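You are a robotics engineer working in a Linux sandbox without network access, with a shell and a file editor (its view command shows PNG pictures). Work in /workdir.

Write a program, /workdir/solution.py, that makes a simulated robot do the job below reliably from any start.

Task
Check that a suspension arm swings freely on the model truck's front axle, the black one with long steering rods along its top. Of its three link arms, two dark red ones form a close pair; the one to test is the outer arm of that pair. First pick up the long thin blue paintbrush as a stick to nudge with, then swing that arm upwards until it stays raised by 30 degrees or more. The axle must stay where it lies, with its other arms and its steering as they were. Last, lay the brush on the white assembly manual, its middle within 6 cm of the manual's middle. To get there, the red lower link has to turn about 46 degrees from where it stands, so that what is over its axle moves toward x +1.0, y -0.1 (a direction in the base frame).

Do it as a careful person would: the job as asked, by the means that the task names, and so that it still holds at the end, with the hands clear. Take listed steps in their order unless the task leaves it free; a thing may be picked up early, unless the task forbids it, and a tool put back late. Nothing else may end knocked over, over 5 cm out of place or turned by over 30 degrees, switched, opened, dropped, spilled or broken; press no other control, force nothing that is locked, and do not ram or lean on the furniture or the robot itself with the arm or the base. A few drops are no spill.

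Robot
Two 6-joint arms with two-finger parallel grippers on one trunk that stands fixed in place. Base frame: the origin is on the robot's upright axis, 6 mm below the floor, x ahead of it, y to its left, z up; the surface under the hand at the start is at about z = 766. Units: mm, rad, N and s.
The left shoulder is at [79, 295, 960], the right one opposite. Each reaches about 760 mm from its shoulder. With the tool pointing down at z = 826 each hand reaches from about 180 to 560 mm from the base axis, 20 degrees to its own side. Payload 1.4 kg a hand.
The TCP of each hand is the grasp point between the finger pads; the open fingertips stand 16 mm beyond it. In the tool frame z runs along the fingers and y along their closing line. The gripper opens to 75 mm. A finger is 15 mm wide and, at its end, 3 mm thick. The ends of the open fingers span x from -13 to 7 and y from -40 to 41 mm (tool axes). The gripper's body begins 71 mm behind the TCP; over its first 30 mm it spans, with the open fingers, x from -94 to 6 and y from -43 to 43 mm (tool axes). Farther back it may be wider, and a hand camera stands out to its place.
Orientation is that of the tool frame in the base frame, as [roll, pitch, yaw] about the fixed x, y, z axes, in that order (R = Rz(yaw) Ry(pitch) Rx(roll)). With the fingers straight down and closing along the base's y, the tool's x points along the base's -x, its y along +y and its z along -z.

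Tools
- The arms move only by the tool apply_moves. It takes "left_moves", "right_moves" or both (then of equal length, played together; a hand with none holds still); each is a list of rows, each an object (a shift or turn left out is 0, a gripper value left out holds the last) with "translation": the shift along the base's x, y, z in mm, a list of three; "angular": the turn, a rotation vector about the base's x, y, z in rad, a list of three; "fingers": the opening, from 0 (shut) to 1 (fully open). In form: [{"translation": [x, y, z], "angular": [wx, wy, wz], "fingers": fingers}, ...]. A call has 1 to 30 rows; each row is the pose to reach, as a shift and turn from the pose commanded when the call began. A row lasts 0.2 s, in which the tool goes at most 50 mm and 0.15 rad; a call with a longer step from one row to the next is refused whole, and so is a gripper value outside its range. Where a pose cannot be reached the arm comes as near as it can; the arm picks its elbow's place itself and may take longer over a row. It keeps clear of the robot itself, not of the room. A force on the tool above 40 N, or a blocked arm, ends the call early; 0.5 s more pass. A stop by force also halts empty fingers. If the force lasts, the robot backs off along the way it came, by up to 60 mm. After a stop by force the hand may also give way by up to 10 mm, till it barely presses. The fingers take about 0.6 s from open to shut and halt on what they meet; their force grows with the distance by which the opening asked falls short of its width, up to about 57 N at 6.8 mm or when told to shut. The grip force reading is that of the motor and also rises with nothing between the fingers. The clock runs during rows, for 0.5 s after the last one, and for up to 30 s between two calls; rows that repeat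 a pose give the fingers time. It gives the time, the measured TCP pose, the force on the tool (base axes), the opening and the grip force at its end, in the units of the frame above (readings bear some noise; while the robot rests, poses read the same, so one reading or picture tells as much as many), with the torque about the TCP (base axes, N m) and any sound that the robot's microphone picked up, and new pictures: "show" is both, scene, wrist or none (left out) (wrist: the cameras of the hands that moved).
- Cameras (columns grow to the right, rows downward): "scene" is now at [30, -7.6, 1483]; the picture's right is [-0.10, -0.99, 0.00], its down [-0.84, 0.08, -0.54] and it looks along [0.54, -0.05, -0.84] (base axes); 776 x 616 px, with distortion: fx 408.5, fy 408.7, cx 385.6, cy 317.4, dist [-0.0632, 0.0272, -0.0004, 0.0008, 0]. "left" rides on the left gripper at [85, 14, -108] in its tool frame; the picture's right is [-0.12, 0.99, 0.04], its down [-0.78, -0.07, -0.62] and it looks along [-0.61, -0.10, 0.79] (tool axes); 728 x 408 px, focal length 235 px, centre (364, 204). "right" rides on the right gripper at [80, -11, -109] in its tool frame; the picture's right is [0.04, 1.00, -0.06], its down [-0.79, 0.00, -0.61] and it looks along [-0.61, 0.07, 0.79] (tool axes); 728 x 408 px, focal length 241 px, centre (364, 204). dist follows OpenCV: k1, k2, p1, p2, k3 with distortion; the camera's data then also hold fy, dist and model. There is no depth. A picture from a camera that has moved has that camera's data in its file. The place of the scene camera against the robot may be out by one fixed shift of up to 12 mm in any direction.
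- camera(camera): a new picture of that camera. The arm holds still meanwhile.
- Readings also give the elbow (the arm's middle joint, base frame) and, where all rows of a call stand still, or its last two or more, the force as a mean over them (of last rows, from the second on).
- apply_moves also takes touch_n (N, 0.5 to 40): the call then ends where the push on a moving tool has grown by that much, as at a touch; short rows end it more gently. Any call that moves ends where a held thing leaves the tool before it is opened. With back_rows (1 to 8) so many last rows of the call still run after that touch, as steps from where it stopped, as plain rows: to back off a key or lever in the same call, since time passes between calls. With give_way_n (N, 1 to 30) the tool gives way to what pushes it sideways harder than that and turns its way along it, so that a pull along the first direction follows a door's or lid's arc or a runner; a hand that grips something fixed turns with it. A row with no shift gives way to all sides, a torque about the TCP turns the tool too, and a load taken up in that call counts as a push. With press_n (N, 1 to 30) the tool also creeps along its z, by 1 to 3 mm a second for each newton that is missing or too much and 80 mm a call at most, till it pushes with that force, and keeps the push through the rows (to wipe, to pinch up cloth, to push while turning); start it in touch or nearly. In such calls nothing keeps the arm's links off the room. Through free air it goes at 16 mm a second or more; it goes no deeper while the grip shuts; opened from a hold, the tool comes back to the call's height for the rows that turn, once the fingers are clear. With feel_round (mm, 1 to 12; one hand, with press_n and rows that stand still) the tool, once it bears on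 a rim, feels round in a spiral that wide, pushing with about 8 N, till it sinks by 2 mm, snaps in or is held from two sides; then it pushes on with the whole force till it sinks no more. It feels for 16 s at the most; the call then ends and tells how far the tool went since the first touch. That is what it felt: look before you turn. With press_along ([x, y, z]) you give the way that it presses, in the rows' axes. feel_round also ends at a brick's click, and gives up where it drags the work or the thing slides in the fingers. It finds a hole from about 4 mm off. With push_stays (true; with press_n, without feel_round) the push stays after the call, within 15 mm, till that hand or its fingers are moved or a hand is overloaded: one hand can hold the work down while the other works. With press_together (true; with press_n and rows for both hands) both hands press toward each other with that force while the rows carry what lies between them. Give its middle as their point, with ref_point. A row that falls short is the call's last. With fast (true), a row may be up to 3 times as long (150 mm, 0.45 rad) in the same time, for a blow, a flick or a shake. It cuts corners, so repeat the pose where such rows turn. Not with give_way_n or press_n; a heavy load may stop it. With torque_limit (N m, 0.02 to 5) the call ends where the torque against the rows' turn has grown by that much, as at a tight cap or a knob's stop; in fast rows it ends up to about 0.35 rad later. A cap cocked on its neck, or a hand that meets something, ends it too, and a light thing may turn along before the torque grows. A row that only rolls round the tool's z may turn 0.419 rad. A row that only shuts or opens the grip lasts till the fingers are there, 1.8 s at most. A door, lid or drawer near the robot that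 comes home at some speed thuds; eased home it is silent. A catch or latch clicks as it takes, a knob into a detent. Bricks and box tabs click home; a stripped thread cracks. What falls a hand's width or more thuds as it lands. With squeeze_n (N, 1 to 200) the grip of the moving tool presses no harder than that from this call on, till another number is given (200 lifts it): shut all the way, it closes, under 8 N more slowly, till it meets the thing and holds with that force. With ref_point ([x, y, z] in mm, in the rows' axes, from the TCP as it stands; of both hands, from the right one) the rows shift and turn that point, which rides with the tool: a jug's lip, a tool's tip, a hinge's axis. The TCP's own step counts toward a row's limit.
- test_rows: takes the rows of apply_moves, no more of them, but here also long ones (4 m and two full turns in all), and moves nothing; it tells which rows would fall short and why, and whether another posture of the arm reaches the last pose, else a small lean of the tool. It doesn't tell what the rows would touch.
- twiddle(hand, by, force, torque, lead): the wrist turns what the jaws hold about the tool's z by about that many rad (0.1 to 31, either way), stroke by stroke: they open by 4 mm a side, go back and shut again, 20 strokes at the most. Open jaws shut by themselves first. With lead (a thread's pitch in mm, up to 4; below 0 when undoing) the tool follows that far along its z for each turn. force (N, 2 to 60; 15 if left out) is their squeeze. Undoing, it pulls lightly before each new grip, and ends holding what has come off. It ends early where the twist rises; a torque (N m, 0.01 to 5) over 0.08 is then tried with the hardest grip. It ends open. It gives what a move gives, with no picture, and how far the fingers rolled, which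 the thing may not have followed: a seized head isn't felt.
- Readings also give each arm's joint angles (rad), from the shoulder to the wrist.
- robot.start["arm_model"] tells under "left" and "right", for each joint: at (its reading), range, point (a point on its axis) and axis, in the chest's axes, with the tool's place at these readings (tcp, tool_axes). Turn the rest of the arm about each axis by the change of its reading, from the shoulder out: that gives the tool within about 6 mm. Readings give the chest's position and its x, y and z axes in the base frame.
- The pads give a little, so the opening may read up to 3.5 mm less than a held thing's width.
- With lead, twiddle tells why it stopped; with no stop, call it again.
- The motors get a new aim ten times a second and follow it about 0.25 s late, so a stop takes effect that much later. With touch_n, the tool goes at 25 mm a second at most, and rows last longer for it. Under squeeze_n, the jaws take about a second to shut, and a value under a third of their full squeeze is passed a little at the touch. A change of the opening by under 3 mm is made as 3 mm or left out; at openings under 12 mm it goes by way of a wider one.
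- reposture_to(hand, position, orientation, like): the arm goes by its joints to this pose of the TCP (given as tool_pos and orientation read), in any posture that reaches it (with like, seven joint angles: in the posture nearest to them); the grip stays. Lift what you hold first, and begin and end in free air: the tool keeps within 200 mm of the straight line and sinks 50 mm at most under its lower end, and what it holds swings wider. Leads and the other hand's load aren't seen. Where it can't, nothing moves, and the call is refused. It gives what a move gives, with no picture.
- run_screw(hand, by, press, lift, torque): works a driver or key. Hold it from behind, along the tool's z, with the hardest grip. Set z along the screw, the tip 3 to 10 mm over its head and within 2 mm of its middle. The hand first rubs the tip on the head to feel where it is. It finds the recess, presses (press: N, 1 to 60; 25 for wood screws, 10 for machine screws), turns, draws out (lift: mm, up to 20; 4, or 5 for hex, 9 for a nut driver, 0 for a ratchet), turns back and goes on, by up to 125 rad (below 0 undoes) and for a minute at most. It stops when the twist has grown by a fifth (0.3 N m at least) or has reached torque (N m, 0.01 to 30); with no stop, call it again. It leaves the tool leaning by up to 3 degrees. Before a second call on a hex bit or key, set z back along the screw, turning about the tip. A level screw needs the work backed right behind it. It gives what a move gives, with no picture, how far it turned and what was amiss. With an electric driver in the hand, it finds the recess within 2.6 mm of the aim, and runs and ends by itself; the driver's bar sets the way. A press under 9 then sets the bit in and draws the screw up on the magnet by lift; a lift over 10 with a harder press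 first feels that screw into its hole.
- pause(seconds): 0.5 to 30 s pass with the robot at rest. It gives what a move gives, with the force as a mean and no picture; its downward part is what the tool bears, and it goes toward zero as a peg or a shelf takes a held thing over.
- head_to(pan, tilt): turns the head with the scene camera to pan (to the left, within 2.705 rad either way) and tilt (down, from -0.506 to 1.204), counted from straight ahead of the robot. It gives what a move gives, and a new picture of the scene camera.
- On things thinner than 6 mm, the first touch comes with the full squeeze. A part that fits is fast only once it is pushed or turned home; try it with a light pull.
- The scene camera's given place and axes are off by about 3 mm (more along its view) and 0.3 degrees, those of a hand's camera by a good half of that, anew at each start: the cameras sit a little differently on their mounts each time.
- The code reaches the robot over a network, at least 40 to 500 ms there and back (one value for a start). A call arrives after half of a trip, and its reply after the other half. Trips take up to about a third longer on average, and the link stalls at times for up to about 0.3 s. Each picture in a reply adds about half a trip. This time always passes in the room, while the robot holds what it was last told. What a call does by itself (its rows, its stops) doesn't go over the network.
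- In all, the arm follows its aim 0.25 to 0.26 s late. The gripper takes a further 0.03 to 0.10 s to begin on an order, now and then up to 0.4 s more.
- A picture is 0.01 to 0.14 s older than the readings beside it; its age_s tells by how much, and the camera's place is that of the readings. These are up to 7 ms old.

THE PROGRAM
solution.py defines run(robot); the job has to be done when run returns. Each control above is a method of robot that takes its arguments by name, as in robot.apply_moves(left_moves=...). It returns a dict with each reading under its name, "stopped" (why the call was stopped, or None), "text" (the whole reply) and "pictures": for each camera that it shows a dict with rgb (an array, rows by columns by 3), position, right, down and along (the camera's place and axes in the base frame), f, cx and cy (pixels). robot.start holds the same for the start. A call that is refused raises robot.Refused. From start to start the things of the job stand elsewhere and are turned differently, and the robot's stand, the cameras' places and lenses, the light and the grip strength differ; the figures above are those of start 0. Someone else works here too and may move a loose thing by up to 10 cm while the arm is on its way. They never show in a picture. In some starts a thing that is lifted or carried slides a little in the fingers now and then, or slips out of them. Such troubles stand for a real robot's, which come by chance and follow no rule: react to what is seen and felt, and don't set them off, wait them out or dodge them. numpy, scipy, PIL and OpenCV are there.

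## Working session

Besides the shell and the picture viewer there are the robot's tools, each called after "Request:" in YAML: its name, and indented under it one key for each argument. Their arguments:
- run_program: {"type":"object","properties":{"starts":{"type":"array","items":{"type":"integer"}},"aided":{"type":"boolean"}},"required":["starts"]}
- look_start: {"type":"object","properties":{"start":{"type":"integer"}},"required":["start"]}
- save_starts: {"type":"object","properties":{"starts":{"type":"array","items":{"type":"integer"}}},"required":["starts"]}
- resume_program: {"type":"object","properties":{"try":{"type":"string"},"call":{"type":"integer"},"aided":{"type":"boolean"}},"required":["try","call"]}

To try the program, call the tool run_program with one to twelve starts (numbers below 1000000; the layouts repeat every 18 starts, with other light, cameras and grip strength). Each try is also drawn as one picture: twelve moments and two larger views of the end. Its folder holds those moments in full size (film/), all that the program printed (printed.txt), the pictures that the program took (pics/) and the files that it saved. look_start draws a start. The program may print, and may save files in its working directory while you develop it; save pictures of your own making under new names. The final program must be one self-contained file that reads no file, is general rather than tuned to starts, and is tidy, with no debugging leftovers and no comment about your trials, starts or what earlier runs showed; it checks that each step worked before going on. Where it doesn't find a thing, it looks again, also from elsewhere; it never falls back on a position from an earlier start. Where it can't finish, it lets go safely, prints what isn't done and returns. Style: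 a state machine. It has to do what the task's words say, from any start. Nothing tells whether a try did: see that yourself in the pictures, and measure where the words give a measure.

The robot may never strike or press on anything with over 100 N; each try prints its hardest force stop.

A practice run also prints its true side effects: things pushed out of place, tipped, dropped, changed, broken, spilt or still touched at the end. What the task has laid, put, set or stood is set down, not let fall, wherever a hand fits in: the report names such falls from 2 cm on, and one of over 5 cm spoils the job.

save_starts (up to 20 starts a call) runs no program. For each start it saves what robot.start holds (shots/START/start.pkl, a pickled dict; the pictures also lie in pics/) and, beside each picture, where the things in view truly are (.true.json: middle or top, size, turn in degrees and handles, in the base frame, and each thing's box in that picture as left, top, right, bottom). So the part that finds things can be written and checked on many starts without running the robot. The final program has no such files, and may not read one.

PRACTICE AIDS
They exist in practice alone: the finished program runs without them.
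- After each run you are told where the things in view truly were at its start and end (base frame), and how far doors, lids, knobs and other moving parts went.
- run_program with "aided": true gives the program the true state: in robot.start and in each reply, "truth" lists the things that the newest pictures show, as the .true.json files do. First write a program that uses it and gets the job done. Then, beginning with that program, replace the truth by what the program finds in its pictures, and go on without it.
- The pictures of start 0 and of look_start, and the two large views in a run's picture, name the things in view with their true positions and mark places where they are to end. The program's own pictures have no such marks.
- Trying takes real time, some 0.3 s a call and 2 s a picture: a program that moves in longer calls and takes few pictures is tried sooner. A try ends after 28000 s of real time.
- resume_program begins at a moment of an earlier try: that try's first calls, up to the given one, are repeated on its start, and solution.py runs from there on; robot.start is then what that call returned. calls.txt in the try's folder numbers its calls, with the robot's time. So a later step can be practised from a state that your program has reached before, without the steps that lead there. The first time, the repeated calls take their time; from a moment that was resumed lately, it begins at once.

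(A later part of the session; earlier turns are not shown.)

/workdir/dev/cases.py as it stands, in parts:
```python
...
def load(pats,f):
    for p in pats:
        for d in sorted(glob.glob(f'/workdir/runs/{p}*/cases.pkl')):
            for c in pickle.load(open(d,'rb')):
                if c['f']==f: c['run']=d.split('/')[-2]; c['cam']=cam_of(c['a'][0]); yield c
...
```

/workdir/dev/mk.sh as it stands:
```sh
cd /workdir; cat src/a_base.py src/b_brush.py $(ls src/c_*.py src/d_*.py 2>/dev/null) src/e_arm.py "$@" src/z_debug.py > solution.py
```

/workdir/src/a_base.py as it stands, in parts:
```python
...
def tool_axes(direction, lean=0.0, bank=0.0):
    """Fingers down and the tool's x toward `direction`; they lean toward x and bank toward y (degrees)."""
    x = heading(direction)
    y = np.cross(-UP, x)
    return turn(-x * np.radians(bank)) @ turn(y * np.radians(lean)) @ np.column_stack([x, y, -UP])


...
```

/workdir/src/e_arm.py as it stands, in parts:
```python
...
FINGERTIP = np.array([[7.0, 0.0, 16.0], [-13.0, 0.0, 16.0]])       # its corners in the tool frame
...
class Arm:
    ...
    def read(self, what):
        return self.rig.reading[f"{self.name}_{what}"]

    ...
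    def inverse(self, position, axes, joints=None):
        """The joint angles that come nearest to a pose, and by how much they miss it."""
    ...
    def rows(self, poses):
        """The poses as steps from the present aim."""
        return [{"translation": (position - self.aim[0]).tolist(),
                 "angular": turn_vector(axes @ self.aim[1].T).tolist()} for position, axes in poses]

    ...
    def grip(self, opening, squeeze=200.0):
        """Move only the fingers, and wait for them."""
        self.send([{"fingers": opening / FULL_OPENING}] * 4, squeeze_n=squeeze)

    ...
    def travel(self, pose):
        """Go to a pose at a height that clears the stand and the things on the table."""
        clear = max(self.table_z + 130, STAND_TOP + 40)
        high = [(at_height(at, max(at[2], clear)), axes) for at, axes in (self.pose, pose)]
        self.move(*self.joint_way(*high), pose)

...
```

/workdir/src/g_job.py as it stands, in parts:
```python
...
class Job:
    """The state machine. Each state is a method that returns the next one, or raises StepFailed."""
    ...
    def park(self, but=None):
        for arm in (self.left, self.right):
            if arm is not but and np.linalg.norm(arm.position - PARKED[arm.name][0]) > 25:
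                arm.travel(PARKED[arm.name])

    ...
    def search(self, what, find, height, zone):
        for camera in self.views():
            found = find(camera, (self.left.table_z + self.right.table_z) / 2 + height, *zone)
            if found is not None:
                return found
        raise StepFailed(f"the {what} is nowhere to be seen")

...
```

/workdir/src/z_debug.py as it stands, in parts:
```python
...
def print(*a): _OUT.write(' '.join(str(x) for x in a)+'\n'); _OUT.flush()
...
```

```bash
cd /workdir && cat > dev/exp6.py <<'E'
def run(robot):
    import pickle,re
    J=Job(robot); out=[]; rng=np.random.default_rng(2)
    L=J.left; J.park(L)
    def jroom(p,R):
        q,miss=L.inverse(p,R); free=np.minimum(q-L.limits[:,0],L.limits[:,1]-q)
        return -1 if miss>1 else np.delete(free,2).min()
    def P(x,y,R,h): return np.array([x,y,764+h-(FINGERTIP@R[2]).min()]),R
    def short(x,y,R,h):
        t=robot.test_rows(left_moves=L.rows([P(250,y,R,h),P(x,y,R,h)]))['text']
        m=re.search(r"row 2: the arm would meet the robot's body; short by ([0-9.]+)",t)
        return (float(m[1]) if m else None),t
    y=-60
    L.travel(P(300,y,tool_axes(90),60)); L.grip(18)
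    for x in (120,133,147,160,170,173,175,176,177,178,179,180,182): print(x,short(x,y,tool_axes(90,-10,-26),70))
    for op in (0,18,36):
        L.grip(op)
        for bank,lean in ((26,-10),(40,-15),(55,-25)):
            R=tool_axes(90,lean,-bank); row=[]
            for h in range(-20,121,10):
                s,t=short(100,y,R,h)
                row.append(s and int(100+s))
                if s: out.append((op,P(100+s,y,R,h)))
            print('op',op,'bank',bank,row,'%.2f'%jroom(*P(180,y,R,20)))
        n=0
        for _ in range(300):
            R=tool_axes(rng.uniform(50,150),rng.uniform(-40,25),-rng.uniform(0,60)); h=rng.uniform(-15,100)*rng.choice([.3,1])
            if min(jroom(*P(x,y,R,h)) for x in (150,250))<0.03: continue
            s,t=short(100,y,R,h); n+=1
            if s: out.append((op,P(100+s,y,R,h)))
            if n>=70: break
    pickle.dump((out,L.mount.position),open('keep.pkl','wb'))
E
bash dev/mk.sh src/f_nudge.py src/g_job.py dev/exp6.py
```

```text
(no output)
```

Request:
run_program:
  starts: [9]
  aided: true

```text
start 9: the program ran to its end; ended at 60 s after 364 calls; force stops 0; side effects: none; picture: runs/029_start9/film.png
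truly, at the start (base frame, mm): grease brush middle [351.0, -34.0, 773.0], turned -99.0 degrees; red lower link middle [492.0, 256.0, 776.0], turned to -0.8 degrees (shut 0.0, open 53.0); assembly manual middle [547.0, -231.0, 771.0], turned -4.0 degrees; link bracket middle [513.0, -8.0, 773.0], turned -102.0 degrees; red upper link middle [496.0, 231.0, 786.0], turned to -0.6 degrees (shut 0.0, open 55.0); front lower link middle [497.0, 194.0, 783.0], turned to -0.7 degrees (shut 0.0, open 45.0); drag link middle [563.0, 193.0, 817.0], turned to 0.4 degrees (shut 0.0, open -70.0); loop strap length middle [587.0, 7.0, 825.0], turned to -0.0 degrees (shut 0.0, open 75.0); tie rod middle [567.0, 212.0, 812.0], turned to -0.0 degrees (shut 0.0, open 33.0); loop strap length middle [588.0, 15.0, 825.0], turned to -0.0 degrees (shut 0.0, open 75.0); loop strap length middle [587.0, 21.0, 819.0], turned to -0.0 degrees (shut 0.0, open 75.0); loop strap length middle [585.0, 24.0, 811.0], turned to -0.0 degrees (shut 0.0, open 75.0); front axle middle [555.0, 213.0, 786.0], turned 90.0 degrees; loop strap length middle [584.0, 25.0, 800.0], turned to -0.1 degrees (shut 0.0, open 75.0); loop strap length middle [584.0, 24.0, 788.0], turned to -0.0 degrees (shut 0.0, open 75.0); servo lead middle [550.0, 81.0, 773.0]
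truly, at the end (base frame, mm): grease brush middle [351.0, -34.0, 773.0], turned -99.0 degrees; red lower link middle [492.0, 256.0, 776.0], turned to -0.8 degrees (shut 0.0, open 53.0); assembly manual middle [547.0, -231.0, 771.0], turned -4.0 degrees; link bracket middle [513.0, -8.0, 773.0], turned -102.0 degrees; servo lead middle [550.0, 81.0, 773.0]; loop strap middle [585.0, -15.0, 814.0], turned to -0.0 degrees (shut 0.0, open 75.0); loop strap length middle [586.0, -3.0, 821.0], turned to -0.0 degrees (shut 0.0, open 75.0); loop strap length middle [587.0, 7.0, 825.0], turned to -0.0 degrees (shut 0.0, open 75.0); loop strap length middle [588.0, 15.0, 825.0], turned to -0.0 degrees (shut 0.0, open 75.0); loop strap length middle [585.0, 24.0, 811.0], turned to -0.0 degrees (shut 0.0, open 75.0); loop strap length middle [587.0, 21.0, 819.0], turned to -0.0 degrees (shut 0.0, open 75.0); loop strap length middle [584.0, 24.0, 788.0], turned to -0.0 degrees (shut 0.0, open 75.0); left front stub shaft middle [559.0, 111.0, 785.0], turned to 0.0 degrees (shut 0.0, open 360.0); manual page middle [547.0, -231.0, 774.0], its own corners [[430.0, -361.0, 775.0], [644.0, -377.0, 774.0], [665.0, -100.0, 774.0], [451.0, -84.0, 775.0]], 100% lying open; left steering knuckle middle [560.0, 127.0, 789.0], turned to 0.0 degrees (shut 0.0, open 32.0); front lower link middle [497.0, 194.0, 783.0], turned to -0.7 degrees (shut 0.0, open 45.0)
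truly, parts that move: red lower link turns from 0 (shut) to 53 (open) degrees: -0.8 at the start, -0.8 to -0.8 on the way, -0.8 at the end; red upper link turns from 0 (shut) to 55 (open) degrees: -0.6 at the start, -0.6 to -0.6 on the way, -0.6 at the end; front lower link turns from 0 (shut) to 45 (open) degrees: -0.7 at the start, -0.7 to -0.7 on the way, -0.7 at the end; drag link turns from 0 (shut) to -70 (open) degrees: 0.4 at the start, 0.4 to 0.4 on the way, 0.4 at the end; loop strap length turns from 0 (shut) to 75 (open) degrees: -0 at the start, -0 to -0 on the way, -0 at the end; tie rod turns from 0 (shut) to 33 (open) degrees: -0 at the start, -0 to -0 on the way, -0 at the end; loop strap length turns from 0 (shut) to 75 (open) degrees: -0 at the start, -0 to -0 on the way, -0 at the end; loop strap length turns from 0 (shut) to 75 (open) degrees: -0 at the start, -0 to -0 on the way, -0 at the end
```

```bash
cd /workdir && grep -v "^   #" runs/029_start9/out.txt | grep -v TEXT | cut -c1-200
```

```text
120 (64.0, "left hand would fall short: row 2 (row 2: the arm would meet the robot's body; short by 64.0 mm and 0.0 rad; no clear posture reaches the last pose from here)")
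133 (51.0, "left hand would fall short: row 2 (row 2: the arm would meet the robot's body; short by 51.0 mm and 0.0 rad; no clear posture reaches the last pose from here)")
147 (36.0, "left hand would fall short: row 2 (row 2: the arm would meet the robot's body; short by 36.0 mm and 0.0 rad; no clear posture reaches the last pose from here)")
160 (24.0, "left hand would fall short: row 2 (row 2: the arm would meet the robot's body; short by 24.0 mm and 0.0 rad; no clear posture reaches the last pose from here)")
170 (14.0, "left hand would fall short: row 2 (row 2: the arm would meet the robot's body; short by 14.0 mm and 0.0 rad; no clear posture reaches the last pose from here)")
173 (11.0, "left hand would fall short: row 2 (row 2: the arm would meet the robot's body; short by 11.0 mm and 0.0 rad; no clear posture reaches the last pose from here)")
175 (8.0, "left hand would fall short: row 2 (row 2: the arm would meet the robot's body; short by 8.0 mm and 0.0 rad; no clear posture reaches the last pose from here)")
176 (8.0, "left hand would fall short: row 2 (row 2: the arm would meet the robot's body; short by 8.0 mm and 0.0 rad; no clear posture reaches the last pose from here)")
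177 (6.0, "left hand would fall short: row 2 (row 2: the arm would meet the robot's body; short by 6.0 mm and 0.0 rad; no clear posture reaches the last pose from here)")
178 (6.0, "left hand would fall short: row 2 (row 2: the arm would meet the robot's body; short by 6.0 mm and 0.0 rad; no clear posture reaches the last pose from here)")
179 (4.0, "left hand would fall short: row 2 (row 2: the arm would meet the robot's body; short by 4.0 mm and 0.0 rad; no clear posture reaches the last pose from here)")
180 (4.0, "left hand would fall short: row 2 (row 2: the arm would meet the robot's body; short by 4.0 mm and 0.0 rad; no clear posture reaches the last pose from here; it does with the tool turned by
182 (None, 'every row is in reach')
op 0 bank 26 [171, 171, 171, 169, 171, 174, 174, 174, 174, 174, 174, 174, None, None, None] 0.66
op 0 bank 40 [155, 157, 161, 165, 171, 177, 177, 177, 177, 177, 177, 177, None, None, None] 0.58
op 0 bank 55 [144, 150, 155, 162, 171, 180, 180, 180, 180, 180, 180, 180, None, None, None] 0.53
op 18 bank 26 [175, 175, 176, 179, 181, 184, 184, 184, 184, 184, 184, 183, 164, None, None] 0.66
op 18 bank 40 [165, 168, 171, 177, 182, 184, 184, 184, 184, 184, 184, 180, 168, None, None] 0.58
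op 18 bank 55 [155, 160, 166, 175, 185, 186, 186, 186, 186, 186, 186, 174, 174, None, None] 0.53
op 36 bank 26 [183, 184, 185, 188, 190, 192, 192, 192, 192, 192, 192, 156, 156, None, None] 0.66
op 36 bank 40 [173, 177, 180, 187, 191, 191, 191, 191, 191, 191, 191, 161, 161, None, None] 0.58
op 36 bank 55 [164, 170, 179, 187, 191, 191, 191, 191, 191, 191, 189, 169, 169, 167, None] 0.53
```

```bash
cd /workdir && cat > dev/t_keep2.py <<'E'
import pickle,re,sys
for f in ('a_base','b_brush'): exec(open(f'src/{f}.py').read())
np.set_printoptions(precision=1,suppress=True,linewidth=160)
out,cam=pickle.load(open('runs/029_start9/keep.pkl','rb')); print(len(out),cam)
from collections import Counter
POS=np.array([o[1][0] for o in out]); RR=np.array([o[1][1] for o in out]); OP=np.array([o[0] for o in out],float)
def model(p):
    top,bot=p[:2]; n=len(POS); S=[]
    for s in (1,-1):
        for k in range(4):
            x,y,z,r=p[2+4*k:6+4*k]
            S.append((np.c_[np.full(n,x),s*(OP/2*(k<3)+y),np.full(n,z)],r))
    x,y,z,r=p[18:22]
    S+=[(np.tile([x,s*y,z],(n,1)),r) for s in (1,-1)]
    G=[]
    for pts,r in S:
        w=POS+np.einsum('nij,nj->ni',RR,pts); dx,dz=w[:,0]-150,np.maximum(w[:,2]-top,bot-w[:,2])
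        G.append(np.where((dx>0)&(dz>0),np.hypot(dx,dz),np.maximum(dx,dz))-r)
    return np.array(G)
def cost(p): return np.minimum(np.abs(model(p).min(0)),8).sum()
if __name__=='__main__':
    from scipy.optimize import differential_evolution
    b=[(845,870),(790,835),(-12,5),(-5,8),(-5,16),(10,30), (-25,5),(0,15),(-40,-5),(10,35), (-30,10),(0,25),(-70,-30),(10,40), (-30,10),(0,45),(-110,-50),(10,60), (-100,-50),(0,45),(-110,-50),(10,60)]
    s=differential_evolution(cost,b,maxiter=1500,popsize=12,seed=int(sys.argv[1]),tol=1e-4,polish=False,recombination=.9)
    print(s.x,s.fun/len(POS)); r=model(s.x).min(0); w=model(s.x).argmin(0)
    print(Counter(w.tolist()), np.percentile(r,[1,5,25,75,95,99]))
E
for s in 1 2 3; do timeout 500 python dev/t_keep2.py $s & done; wait; nproc
```

```text
316 [  78.9    6.3 -110.1]
[852.  801.    5.    1.   13.2  18.4   4.2   3.3 -18.5  23.3  -3.6   7.9 -50.9  33.1  -2.9  26.6 -68.9  27.  -63.3   1.9 -55.3  45.5] 1.8137644241758477
Counter({4: 165, 5: 47, 6: 41, 7: 27, 9: 26, 0: 9, 1: 1}) [-5.8 -2.  -0.7  1.  27.6 57.1]
316 [  78.9    6.3 -110.1]
[851.8 801.1   4.8   1.   13.   18.6   3.7   1.8 -19.2  24.9  -3.3   7.7 -51.   33.2  -3.3  24.7 -69.6  29.1 -63.1   2.3 -54.8  45.1] 1.8144694389082265
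Counter({4: 165, 5: 48, 6: 40, 7: 27, 9: 26, 0: 9, 1: 1}) [-5.8 -1.9 -0.8  0.9 27.5 56.5]
316 [  78.9    6.3 -110.1]
[851.9 801.    4.8   1.   13.   18.6   3.4   1.3 -19.3  25.4  -2.9   8.3 -50.9  32.6  -3.2  24.2 -69.6  29.5 -64.4  12.2 -50.   34.7] 1.8095822807462683
Counter({4: 164, 5: 49, 6: 38, 9: 28, 7: 27, 0: 9, 1: 1}) [-5.5 -1.9 -0.8  1.  27.4 56.2]
2
```

View /workdir/runs/024_start1016/film.png

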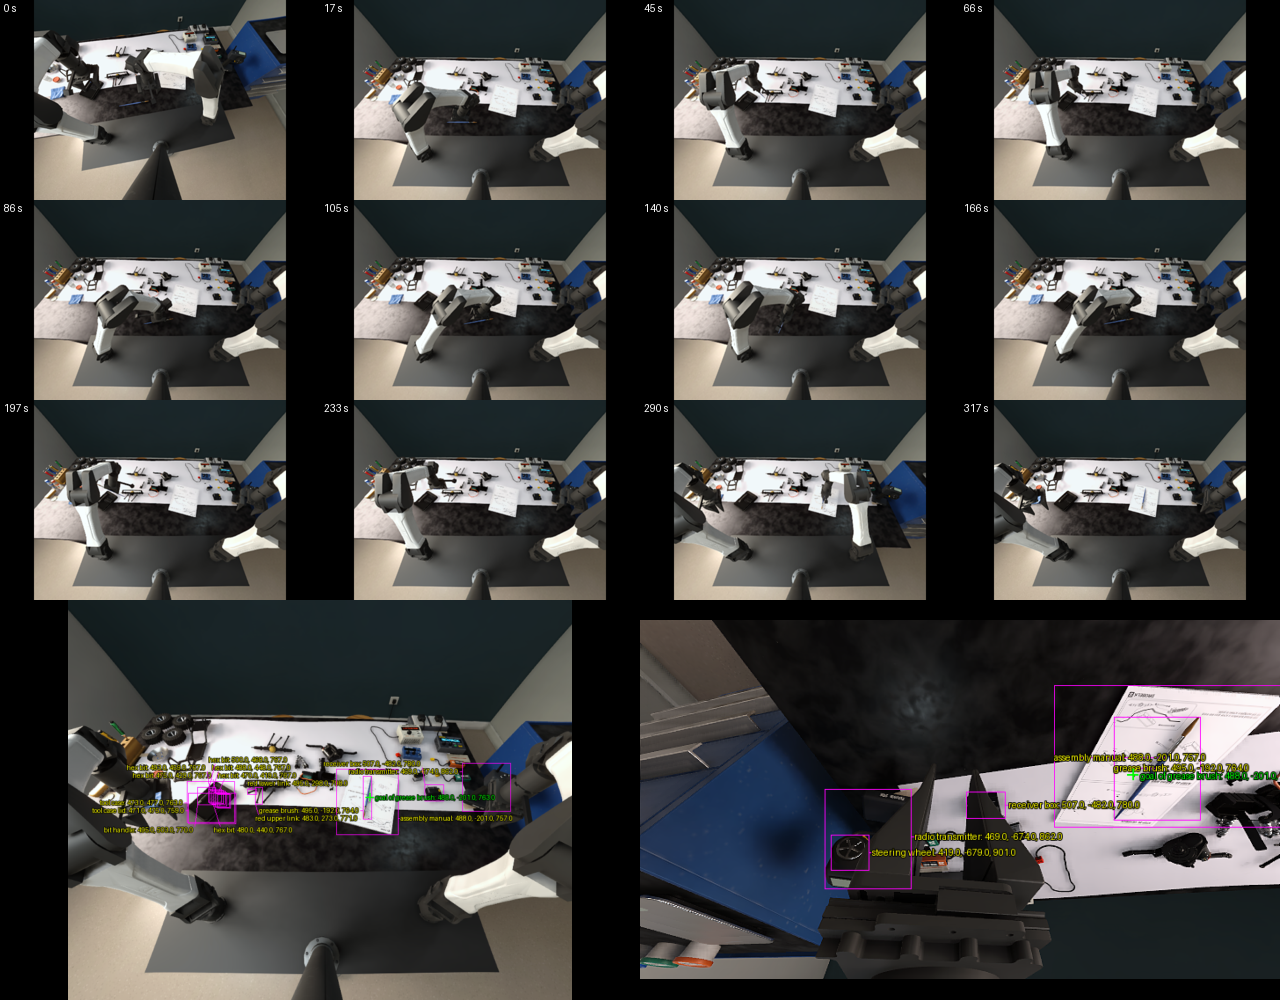

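```bash
cd /workdir && cat src/f_nudge.py; ls runs/024_start1016/pics/*.png | xargs -n1 basename | tr '\n' ' '; cat dev/mont.py
```

```text
# --------------------------------------------------------------------------- nudging the link

LEVER = 53.0                   # how far from the hinge the brush goes under the link
LINK_SIDE = 2.6                # the link's y there
OVERLAP = 6.0                  # how far the point is to go past the link's middle
POINT_RADIUS = 1.5
TOUCH_DISTANCE = 3.9           # between the middle lines of the link and the point when they touch
DIP = 5.0
RIM_HEIGHT = 23.0              # what the brush and the fingers clear beside the axle
CLEAR_HEIGHT = 95.0            # above the raised link
PRESS_ANGLE = 23.0             # degrees by which the table makes the brush pivot, so that it surely touches
LIGHT_SQUEEZE = 10.0           # N; under it the brush pivots easily in the pads
RAISE_TO, RAISED_ENOUGH = 46.0, 35.0           # degrees; the job asks for 30


def cluttered(camera, axle, points):
    """Where something lies on the white mat about the axle, for a grid of points."""
    mat = np.percentile(camera.sample(level_grid((-40, 140), (-120, 60), 0, 6) + axle.origin).mean(axis=2), 80)
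    return (camera.sample(points).mean(axis=2) < 0.4 * mat) & (axle.local(points)[..., 0] > -80)


def ways_in(camera, axle, stick_out):
    """Directions (axle frame) and slopes at which the brush clears what lies beside the link, the freest first."""
    spot = np.array([-LEVER, LINK_SIDE, 3.0])
    steps = np.arange(16.0, stick_out + 36.0)
    ways = []
    for direction in range(240, 276, 5):
        lane = grid(spot, -heading(direction), steps, heading(direction + 90), np.arange(-6.0, 6.1, 2.0))
        taken = cluttered(camera, axle, axle.world(lane)).any(axis=1)
        free = steps[taken.argmax()] if taken.any() else steps[-1]
        slope = np.degrees(np.arctan2(RIM_HEIGHT, free + OVERLAP))
        if free < stick_out + 25:
            slope = max(slope, np.degrees(np.arcsin((RIM_HEIGHT + 7) / stick_out)))
        ways.append((free - 0.4 * abs(direction - 270), direction, float(np.clip(slope, 20, 31))))
    return [way[1:] for way in sorted(ways, reverse=True)]


class AxleView:
    """Keeps the tool's pose in the axle's frame: readings carry it along, the hand's pictures correct it."""

    def __init__(self, arm, axle):
        self.arm, self.frame, self.raised = arm, axle.axes, axle.raised
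        self.shift, self.twist = -at_height(axle.origin, arm.table_z) @ axle.axes, np.eye(3)
        self.direction = 270

    @property
    def position(self):
        return self.arm.position @ self.frame + self.shift

    @property
    def axes(self):
        return self.twist @ self.frame.T @ self.arm.axes

    def for_arm(self, position, axes):
        return self.frame @ (position - self.shift), self.frame @ self.twist.T @ axes

    def picture(self):
        """A new picture, with the camera told in the tool frame."""
        return self.arm.look().in_frame(*self.arm.pose)

    def from_axle(self, camera):
        return camera.in_frame(-self.axes.T @ self.position, self.axes.T)

    def accept(self, seen):
        self.shift = self.shift + seen.local(self.position) - self.position
        self.twist, self.raised = seen.axes.T @ self.twist, seen.raised

    def lookout(self, offset=(0, 0, 0)):
        """The arm's pose over the axle tube from which its camera sees the red links beside the fingers."""
        mount = self.arm.mount
        ray = mount.ray((mount.centre[0], 85))
        axes = tool_axes(self.direction, -20 - np.degrees(np.arctan2(ray[0], ray[2])), -16)
        eye = np.add((15, -15, 15), offset) - 235 * axes @ ray
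        return self.for_arm(eye - axes @ mount.position, axes)

    def survey(self):
        """From above, measure where the axle lies and how far the link is raised."""
        for offset in ((0, 0, 0), (20, -20, 5), (-25, 15, 10), (-100, -10, 10)):
            pose = self.lookout(offset)
            if self.arm.room(*pose) > 0:
                self.arm.move(pose, speed=120)
                guess = Axle(np.zeros(3), np.eye(3), self.raised)
                seen = measure_axle(self.from_axle(self.picture()), guess)
                if seen is not None:
                    self.accept(seen)
                    return self.raised
        raise StepFailed("the hand's camera does not find the red links")


class Nudge(AxleView):
    """Guides the point of the held brush under the link and lifts it, by the hand's own camera.

    The brush pivots in the pads under a light push, so lowering the hand keeps its point down on the table.
    """

    def __init__(self, arm, axle, slant):
        super().__init__(arm, axle)
        self.aim_axes, self.low_slope = self.axes, 0.0
        self.slant, self.stick_out, self.side = slant, 0.0, 0.0
        self.measure_point(self.picture())

    @property
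    def point(self):
        return self.position + self.axes @ self.point_in_tool(self.slant)

    @property
    def slope(self):
        return self.slant - np.degrees(np.arcsin(self.axes[2, 0]))

    def point_in_tool(self, slant):
        return GRIP_POINT + self.stick_out * slanting(slant) + [0.0, self.side, 0.0]

    def keep_above_table(self):
        while self.point[2] < POINT_RADIUS and self.slant > -30:
            self.slant -= 0.2

    def measure_point(self, camera, near_link=False):
        """See how far the point sticks out, unless the link may be hiding it."""
        pixel = held_point(camera, self.slant)
        if pixel is None:
            raise StepFailed("the brush's point does not stick out of the fingers")
        if near_link:
            view = self.from_axle(camera)
            rod = swung(OUTER_RED, self.raised)
            if abs(unit(np.cross(view.ray(pixel), rod[1] - rod[0])) @ (view.position - rod[0])) < 6:
                return
        normal, ray = slanting(self.slant + 90), camera.ray(pixel)
        point = camera.position + ray * ((GRIP_POINT - camera.position) @ normal) / (ray @ normal)
        self.stick_out, self.side = (point - GRIP_POINT) @ slanting(self.slant), point[1]
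        if self.stick_out < 42 or not camera.sees(point + 4 * slanting(self.slant)):
            raise StepFailed("the brush has slid too far in the fingers")

    def observe(self, doubts=(2.0, 0.6, 0.1), swing=0.0):
        """Correct the pose by a picture; `swing` is the angle by which the link has presumably been moved."""
        camera = self.picture()
        seen = fit_axle(self.from_axle(camera), Axle(np.zeros(3), np.eye(3), self.raised + swing), *doubts)
        if seen is None:
            raise StepFailed("the link is not where it should be")
        self.accept(seen)
        self.keep_above_table()
        self.measure_point(camera, near_link=self.point[2] < self.beside_link()[2] + 10)

    def pose(self, point, slope=None):
        """The arm's pose that brings the brush's point to a place; with `slope`, pressed down to that slope."""
        slant = self.slant if slope is None else slope + np.degrees(np.arcsin(self.aim_axes[2, 0]))
        return self.for_arm(point - self.aim_axes @ self.point_in_tool(slant), self.aim_axes)

    def go(self, *poses, **options):
        self.arm.move(*poses, **options)
        if not self.arm.holding:
            raise StepFailed("the brush has slipped out of the fingers")
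        self.keep_above_table()

    def face(self, direction, slope):
        """Take this way in for the brush, and tell whether the arm can work from it."""
        self.direction, self.low_slope = direction, slope
        self.aim_axes = tool_axes(direction, max(self.slant - slope - PRESS_ANGLE, -36.0))
        poses = self.lookout(), self.pose((-LEVER, -OVERLAP, 0), slope), self.pose((-30, -OVERLAP, 50), slope)
        return all(self.arm.room(*pose) > 0.06 for pose in poses)

    def beside_link(self):
        return swung(HINGE + [-LEVER, LINK_SIDE + 10, 1.3], self.raised)

    def land(self):
        """Set the point on the table beside the link.

        The camera cannot tell how far off the point is, so the point comes in along its line of sight.
        """
        spot = self.beside_link()
        back = self.aim_axes @ unit(self.arm.mount.position - self.point_in_tool(self.slant))
        hover = spot + 45 * back + [0, -8, 5]
        self.go(self.pose(at_height(hover, max(hover[2], 75))), self.pose(hover), speed=80)
        self.observe(doubts=(5.0, 2.0, 0.1))
        self.go(self.pose(spot + 20 * back), speed=40)
        self.arm.grip(0, LIGHT_SQUEEZE)
        self.observe()
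        ground, slope = at_height(spot, POINT_RADIUS) - heading(90), self.low_slope + 3
        arc = [self.pose(spot, between) for between in np.linspace(self.slope, slope, 4)]
        self.go(*arc, self.pose(ground, slope), speed=25, touching=True)
        self.observe()
        if self.slope > slope + 2.5:           # the soft arm has given way instead of the brush
            self.go(self.pose(ground, slope - min(self.slope - slope, 8.0)), speed=25, touching=True)
            self.observe()

    def deepest(self):
        """The y to which the point can slide along the table before the sloping brush wedges against the link."""
        slope = np.radians(self.slope)
        depth = ((self.beside_link()[2] - POINT_RADIUS) * np.cos(slope) - TOUCH_DISTANCE) / max(np.sin(slope), 0.1)
        return LINK_SIDE - np.clip(depth, 1.5, OVERLAP)

    def slide_under(self):
        """Slide the point along the table under the link, as the hand sinks a little more."""
        x, link_at, lag = self.beside_link()[0], self.shift[1], 0.0
        for _ in range(8):
            if self.point[1] < max(self.deepest() + 1.5, LINK_SIDE - OVERLAP / 2):
                return
            if self.shift[1] - link_at > 8:
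                raise StepFailed("the brush pushes the link aside")
            y = max(self.deepest(), min(self.point[1] - 5.5, LINK_SIDE + 2)) - lag
            self.go(self.pose((x, y, POINT_RADIUS), max(self.low_slope, self.slope - 2)), speed=18, touching=True)
            lag = np.clip(self.point[1] - y, 0.0, 4.0)
            self.observe()
        raise StepFailed("the brush does not get under the link")

    def lift(self):
        """Carry the link up along its arc, a stretch at a time.

        Where the point has to go farther in, it first dips clear of the link, so as not to push the axle aside.
        """
        start = self.raised
        lever = -self.point[0] / np.cos(np.radians(start))

        def under_link(angle, y, dip=0.0):
            return self.pose((-lever * np.cos(np.radians(max(angle, start))), y,
                              POINT_RADIUS + lever * np.sin(np.radians(angle)) - dip))

        self.arm.grip(0)
        for _ in range(8):
            _, y, z = self.point
            angle = np.degrees(np.arcsin(np.clip((z - POINT_RADIUS) / lever, 0.0, 0.9)))
            if self.raised > RAISE_TO - 4:
                return
            if self.raised < angle - 12:
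                raise StepFailed("the link does not follow the brush")
            way, goal = [], angle + np.clip(0.7 * (RAISE_TO - self.raised), 2.5, 15.0)
            if y > LINK_SIDE - 0.6 * OVERLAP and z > DIP + POINT_RADIUS and self.raised < RAISED_ENOUGH:
                way = [under_link(angle, y, DIP), under_link(angle, LINK_SIDE - OVERLAP, DIP)]
                y = LINK_SIDE - OVERLAP
            self.go(*way, *[under_link(between, y) for between in np.linspace(angle, goal, 4)[1:]], speed=25)
            self.observe(doubts=(2.0, 0.6, 8.0), swing=max(goal - max(angle, start), 0.0))

    def withdraw(self):
        """Draw the point out sideways, so that it can rise without touching the link, and rise."""
        x, y, z = self.point
        if z < self.beside_link()[2] + 10:
            y = max(y, LINK_SIDE + 16)
            self.arm.move(self.pose((x - 3, y, max(z - 2, 3.0))), speed=30, touching=True)
        self.arm.move(self.pose((x - 10, y, CLEAR_HEIGHT)), speed=80)

    def attempt(self):
        """Slide under the link and lift it once. The hand always ends clear of the link."""
        try:
            self.land()
            self.slide_under()
            self.lift()
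        finally:
            self.arm.grip(0)
            self.withdraw()
000_left.png 000_right.png 000_scene.png 004_scene.png 008_left.png 010_left.png 015_left.png 020_left.png 025_left.png 028_left.png 031_left.png 034_left.png 036_left.png 038_left.png 042_left.png 044_left.png 051_left.png 062_scene.png 066_left.png 068_left.png 070_left.png 075_left.png 080_left.png 084_left.png 094_scene.png 098_left.png 100_left.png 102_left.png 107_left.png 112_left.png 114_left.png 116_left.png 120_left.png 122_left.png 124_left.png 127_left.png 129_left.png 132_left.png 134_left.png 136_left.png 139_left.png 141_left.png 146_left.png 149_left.png 158_scene.png 161_right.png 163_right.png 167_right.png 178_scene.png 182_left.png 184_left.png import sys
from PIL import Image
out=sys.argv[1]; nc=int(sys.argv[2]); sc=float(sys.argv[3]); ims=[]
for a in sys.argv[4:]:
    if ':' in a:
        f,b=a.split(':'); im=Image.open(f).crop(tuple(map(int,b.split(','))))
    else: im=Image.open(a)
    ims.append(im.resize((int(im.width*sc),int(im.height*sc)),Image.LANCZOS))
w=max(i.width for i in ims); h=max(i.height for i in ims)
W=Image.new('RGB',(w*nc,h*((len(ims)+nc-1)//nc)))
for k,i in enumerate(ims): W.paste(i,(w*(k%nc),h*(k//nc)))
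W.save(out)
```

```bash
cd /workdir && cat src/c_axle.py
```

```text
# --------------------------------------------------------------------------- seeing the axle
# The axle's frame: origin on the table under the tested link's hinge, x from the link's free end
# toward the axle tube, y along the hinge away from the other links, z up.

HINGE = np.array([0.0, 0.0, 7.0])
LINK_RANGE = -4.0, 54.0                                             # degrees, from the table to its stop
OUTER_RED = np.array([[-15.5, 0.8, 7.4], [-59.5, 2.9, 8.5]])        # the red part of the tested link, lying down
INNER_RED = np.array([[-17.0, -27.9, 25.1], [-51.5, -22.1, 16.8]])
BLACK_LINK = np.array([[-14.0, -73.0, 9.5], [-68.0, -49.3, 19.0]])
AXLE_TUBE = np.array([[16.5, 50.0, 17.0], [16.5, -129.0, 17.0]])
STEERING_RODS = np.array([[23.0, 40.0, 46.0], [23.0, -119.0, 46.0]])
BRASS_COVER = np.array([24.0, -40.0, 29.0])


@dataclass
class Axle:
    """Where the axle's frame lies, and by how many degrees the tested link is raised."""
    origin: np.ndarray
    axes: np.ndarray
    raised: float = 0.0

    def world(self, points):
        return self.origin + np.asarray(points, float) @ self.axes.T

    def local(self, points):
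        return (np.asarray(points, float) - self.origin) @ self.axes


def swung(points, degrees):
    """Points of the tested link once it is raised by that much."""
    return HINGE + (np.asarray(points, float) - HINGE) @ turn([0, np.radians(degrees), 0]).T


def redness(rgb):
    red, green, blue = np.moveaxis(rgb, -1, 0)
    return np.maximum(red - 1.25 * green - 0.5 * np.abs(green - blue), 0.0)


def match_axle(camera, covers, yaws, raised):
    """Of the axles with their brass cover at these places and so turned, the one that fits the picture best."""
    smooth = cv2.GaussianBlur(camera.rgb, (0, 0), 0.7)
    grey = smooth.mean(axis=2)
    layers = np.dstack([grey, np.minimum(3 * redness(smooth) / (grey + 15), 1.0)])
    rods = [(swung(OUTER_RED, raised), 8), (INNER_RED, 8), (BLACK_LINK, 8), (STEERING_RODS, 11), (AXLE_TUBE, 14)]
    lines = []
    for rod, clear in rods:
        side = unit(np.cross(rod[1] - rod[0], UP)) * clear
        lines += [np.linspace(*rod, 8) + offset for offset in (0, side, -side)]
    best, best_score = None, -np.inf
    for yaw in yaws:
        axes = turn(UP * np.radians(yaw))
        points = covers[:, None] + (np.concatenate(lines) - BRASS_COVER) @ axes.T
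        shape = (len(covers), len(rods), 3, 8)
        grey, red = np.moveaxis(camera.sample(points, layers).reshape(*shape, 2), -1, 0)
        in_view = camera.sees(points).reshape(shape)[:, :, 0]
        contrast = (grey[:, :, 1:] - grey[:, :, :1]) / (grey[:, :, 1:] + grey[:, :, :1] + 30)
        dark = (contrast.mean(axis=2) + contrast.min(axis=2)) / 2
        tint = red[:, :2, 0] - red[:, :2, 1:].max(axis=2)
        score = (dark * in_view).mean(axis=2).sum(axis=1) + 0.5 * (tint * in_view[:, :2]).mean(axis=2).sum(axis=1)
        if score.max() > best_score:
            best_score = float(score.max())
            best = Axle(covers[score.argmax()] - axes @ BRASS_COVER, axes, raised)
    return best, best_score


def around(point, reach, step):
    """A level square of points about a point."""
    steps = np.arange(-reach, reach + 0.1, step)
    return grid(point, heading(0), steps, heading(90), steps).reshape(-1, 3)


def search_axle(camera, guess, reach):
    """The best match within `reach` of a guess, and its score."""
    for span, step, yaws in ((reach, 3.0, np.arange(-12, 13, 3)), (3.0, 1.0, np.arange(-3, 4))):
        guess, score = match_axle(camera, around(guess.world(BRASS_COVER), span, step),
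                                  azimuth(guess.axes[:, 0]) + yaws, guess.raised)
    return guess, score


def find_axle(camera, table_z, x_range, y_range, raised=0.0):
    """The axle with steering rods and red links, among all things with a brass cover; None if there is none."""
    points = level_grid(x_range, y_range, table_z + BRASS_COVER[2], 2.0)
    red, green, blue = np.moveaxis(cv2.GaussianBlur(camera.sample(points), (0, 0), 1.0), -1, 0)
    brass = (np.minimum(red, green) > 1.25 * blue + 10) & (green > 0.62 * red) & (red > 0.95 * green)
    best, best_score = None, 1.0
    for blob in blobs(brass, 12):
        if len(blob[0]) < 500:
            rough, _ = match_axle(camera, around(points[blob].mean(axis=0), 9, 3), np.arange(0, 360, 3), raised)
            axle, score = search_axle(camera, rough, 3.0)
            if score > best_score:
                best, best_score = axle, score
    return best


def align_reds(camera, guess, reach, swing):
    """The guess shifted across the view (mm) and with its link swung (degrees), so that both red links lie on red."""
    red = redness(cv2.GaussianBlur(camera.rgb, (0, 0), 1.2))
    red = cv2.GaussianBlur(red / (red + 8), (0, 0), 1.5)
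    steps = np.arange(-reach, reach + 0.1)
    shifts = grid(np.zeros(3), camera.axes[:, 0], steps, camera.axes[:, 1], steps).reshape(-1, 3)
    best, best_score = guess, -np.inf
    for raised in np.unique(np.clip(guess.raised + np.arange(-swing, swing + 1, 2), *LINK_RANGE)):
        rods = np.vstack([np.linspace(*swung(OUTER_RED, raised), 20), np.linspace(*INNER_RED, 16)])
        points = shifts[:, None] + guess.world(rods)
        score = (camera.sample(points, red) * camera.sees(points)).sum(axis=1)
        score -= 0.1 * np.linalg.norm(shifts, axis=1) + 0.01 * abs(raised - guess.raised)
        if score.max() > best_score:
            best, best_score = Axle(guess.origin + shifts[score.argmax()], guess.axes, raised), score.max()
    return best


def distance_to(pixels, first, last):
    """How far pixels are from the line between two others."""
    part = np.clip((pixels - first) @ (last - first) / np.sum((last - first) ** 2), 0, 1)
    return np.linalg.norm(pixels - first - part[..., None] * (last - first), axis=-1)


def red_ends(camera, rod, other):
    """The pixels at the two ends of the red link that is near `rod` rather than `other`, and which are true ends."""
    first, last = camera.project(rod)
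    scale = np.linalg.norm(camera.project(rod.mean(axis=0) + camera.axes[:, 0]) - camera.project(rod.mean(axis=0)))
    length = np.linalg.norm(last - first)
    if not (0.4 < scale < 5 and 12 < length < 300):
        return None
    along = (last - first) / length
    side = np.array([-along[1], along[0]])
    steps, across = np.arange(-16 * scale, length + 16 * scale, 0.5), np.arange(-10 * scale, 10 * scale, 0.5)
    pixels = grid(first, along, steps, side, across).astype(np.float32)
    rgb = cv2.remap(camera.rgb, pixels[..., 0], pixels[..., 1], cv2.INTER_LINEAR)
    smooth, on_brush = cv2.GaussianBlur(rgb, (0, 0), 1.2), blueness(rgb) > 0.2 * (rgb[..., 2] + 20)
    nearer = distance_to(pixels, first, last) < distance_to(pixels, *camera.project(other))
    red = redness(smooth) * nearer
    coloured = np.percentile(red.max(axis=1), 75) > 9
    if not coloured:           # a link that faces away from the light shows only as a dark line on the mat
        dark = ridges(-np.log(smooth[..., 2] + 20), 1, 2 * int(10 * scale) + 1) * nearer * ~on_brush
        red += 8 * np.maximum(dark - 0.4, 0) * ((steps > 0) & (steps < length))[:, None]
    level = np.percentile(red.max(axis=1), 75)
    patches = list(blobs(red > max(0.3 * level, 1.5), 60)) if level > 2.5 else []
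    if not patches:
        return None
    rows, columns = max(patches, key=lambda patch: red[patch].sum())
    line = np.polyfit(steps[rows], across[columns], 1, w=np.sqrt(red[rows, columns]))
    on_rod = np.abs(across - np.polyval(line, steps)[:, None]) < 2.5 * scale
    profile = (red * on_rod).sum(axis=1)
    run = longest_run(profile > 0.5 * np.median(profile[np.unique(rows)]), gap=int(20 * scale))
    if run is None or steps[run[1]] - steps[run[0]] < 0.4 * length:
        return None
    ends, whole = [], []
    for index, outward in zip(run, (-0.25, 0.25)):
        step = steps[index] + outward
        end = first + along * step + side * np.polyval(line, step)
        inside = np.all(end > 3 * scale) and np.all(end < np.array(camera.rgb.shape[1::-1]) - 3 * scale)
        behind_brush = (on_brush & on_rod)[max(index - 6, 0):index + 7].any()
        ends.append(end)
        whole.append(inside and coloured and not behind_brush and 2 < index < len(steps) - 3)
    return np.array(ends), np.array(whole)


def fit_axle(camera, guess, shift_doubt, turn_doubt, swing_doubt, need_both=False):
    """Fit the axle to the red links in a close picture. The doubts (mm, degrees) weigh the guess."""
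    aligned = align_reds(camera, guess, min(4 * shift_doubt, 16), round(1.5 * swing_doubt))
    rods = aligned.world(swung(OUTER_RED, aligned.raised)), aligned.world(INNER_RED)
    outer = red_ends(camera, *rods)
    inner = red_ends(camera, *rods[::-1]) if camera.sees(rods[1], 10).all() else None
    if outer is None or (need_both and inner is None):
        return None
    pivot = OUTER_RED.mean(axis=0)
    doubts = np.r_[[shift_doubt] * 3, turn_doubt, turn_doubt, 2 * turn_doubt, swing_doubt]

    def changed(change):
        axes = guess.axes @ turn(np.radians(change[3:6]))
        return Axle(guess.world(pivot) + change[:3] - axes @ pivot, axes, guess.raised + change[6])

    def misses(change):
        axle, result = changed(change), []
        for seen, rod in ((outer, swung(OUTER_RED, axle.raised)), (inner, INNER_RED)):
            if seen is not None:
                ends, whole = seen
                expected = camera.project(axle.world(rod))
                along = unit(expected[1] - expected[0])
                result += [(expected - ends) @ along * whole, (expected - ends) @ [-along[1], along[0]]]
        return np.concatenate(result)

    fit = least_squares(lambda change: np.r_[misses(change) / 0.5, change / doubts], np.zeros(7))
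    seen = changed(fit.x)
    return seen if fit.cost < 25 and LINK_RANGE[0] - 3 < seen.raised < LINK_RANGE[1] + 5 else None


def measure_axle(camera, guess):
    """The axle and its link's angle in a close picture of both red links, or None."""
    rough, seen = guess, None
    for reach, angles in ((45, (0, 23, 46)), (0, range(0, 55, 3))):
        rough, score = max((search_axle(camera, replace(rough, raised=raised), reach) for raised in angles),
                           key=lambda match: match[1])
    if score < 1.3:
        return None
    if guess.raised < 3 and rough.raised < 10:         # most likely the link still lies on the table
        seen = fit_axle(camera, replace(rough, raised=0.0), 12.0, 3.0, 1.0, need_both=True)
    return seen or fit_axle(camera, rough, 12.0, 3.0, 6.0, need_both=True)
```

```bash
cd /workdir && P=runs/024_start1016/pics; python dev/mont.py /tmp/v.png 3 0.75 $(for n in 015 020 025 028 031 034 036 038 042 044 051 075 080 084 107; do echo $P/${n}_left.png; done)
```

```text
(no output)
```

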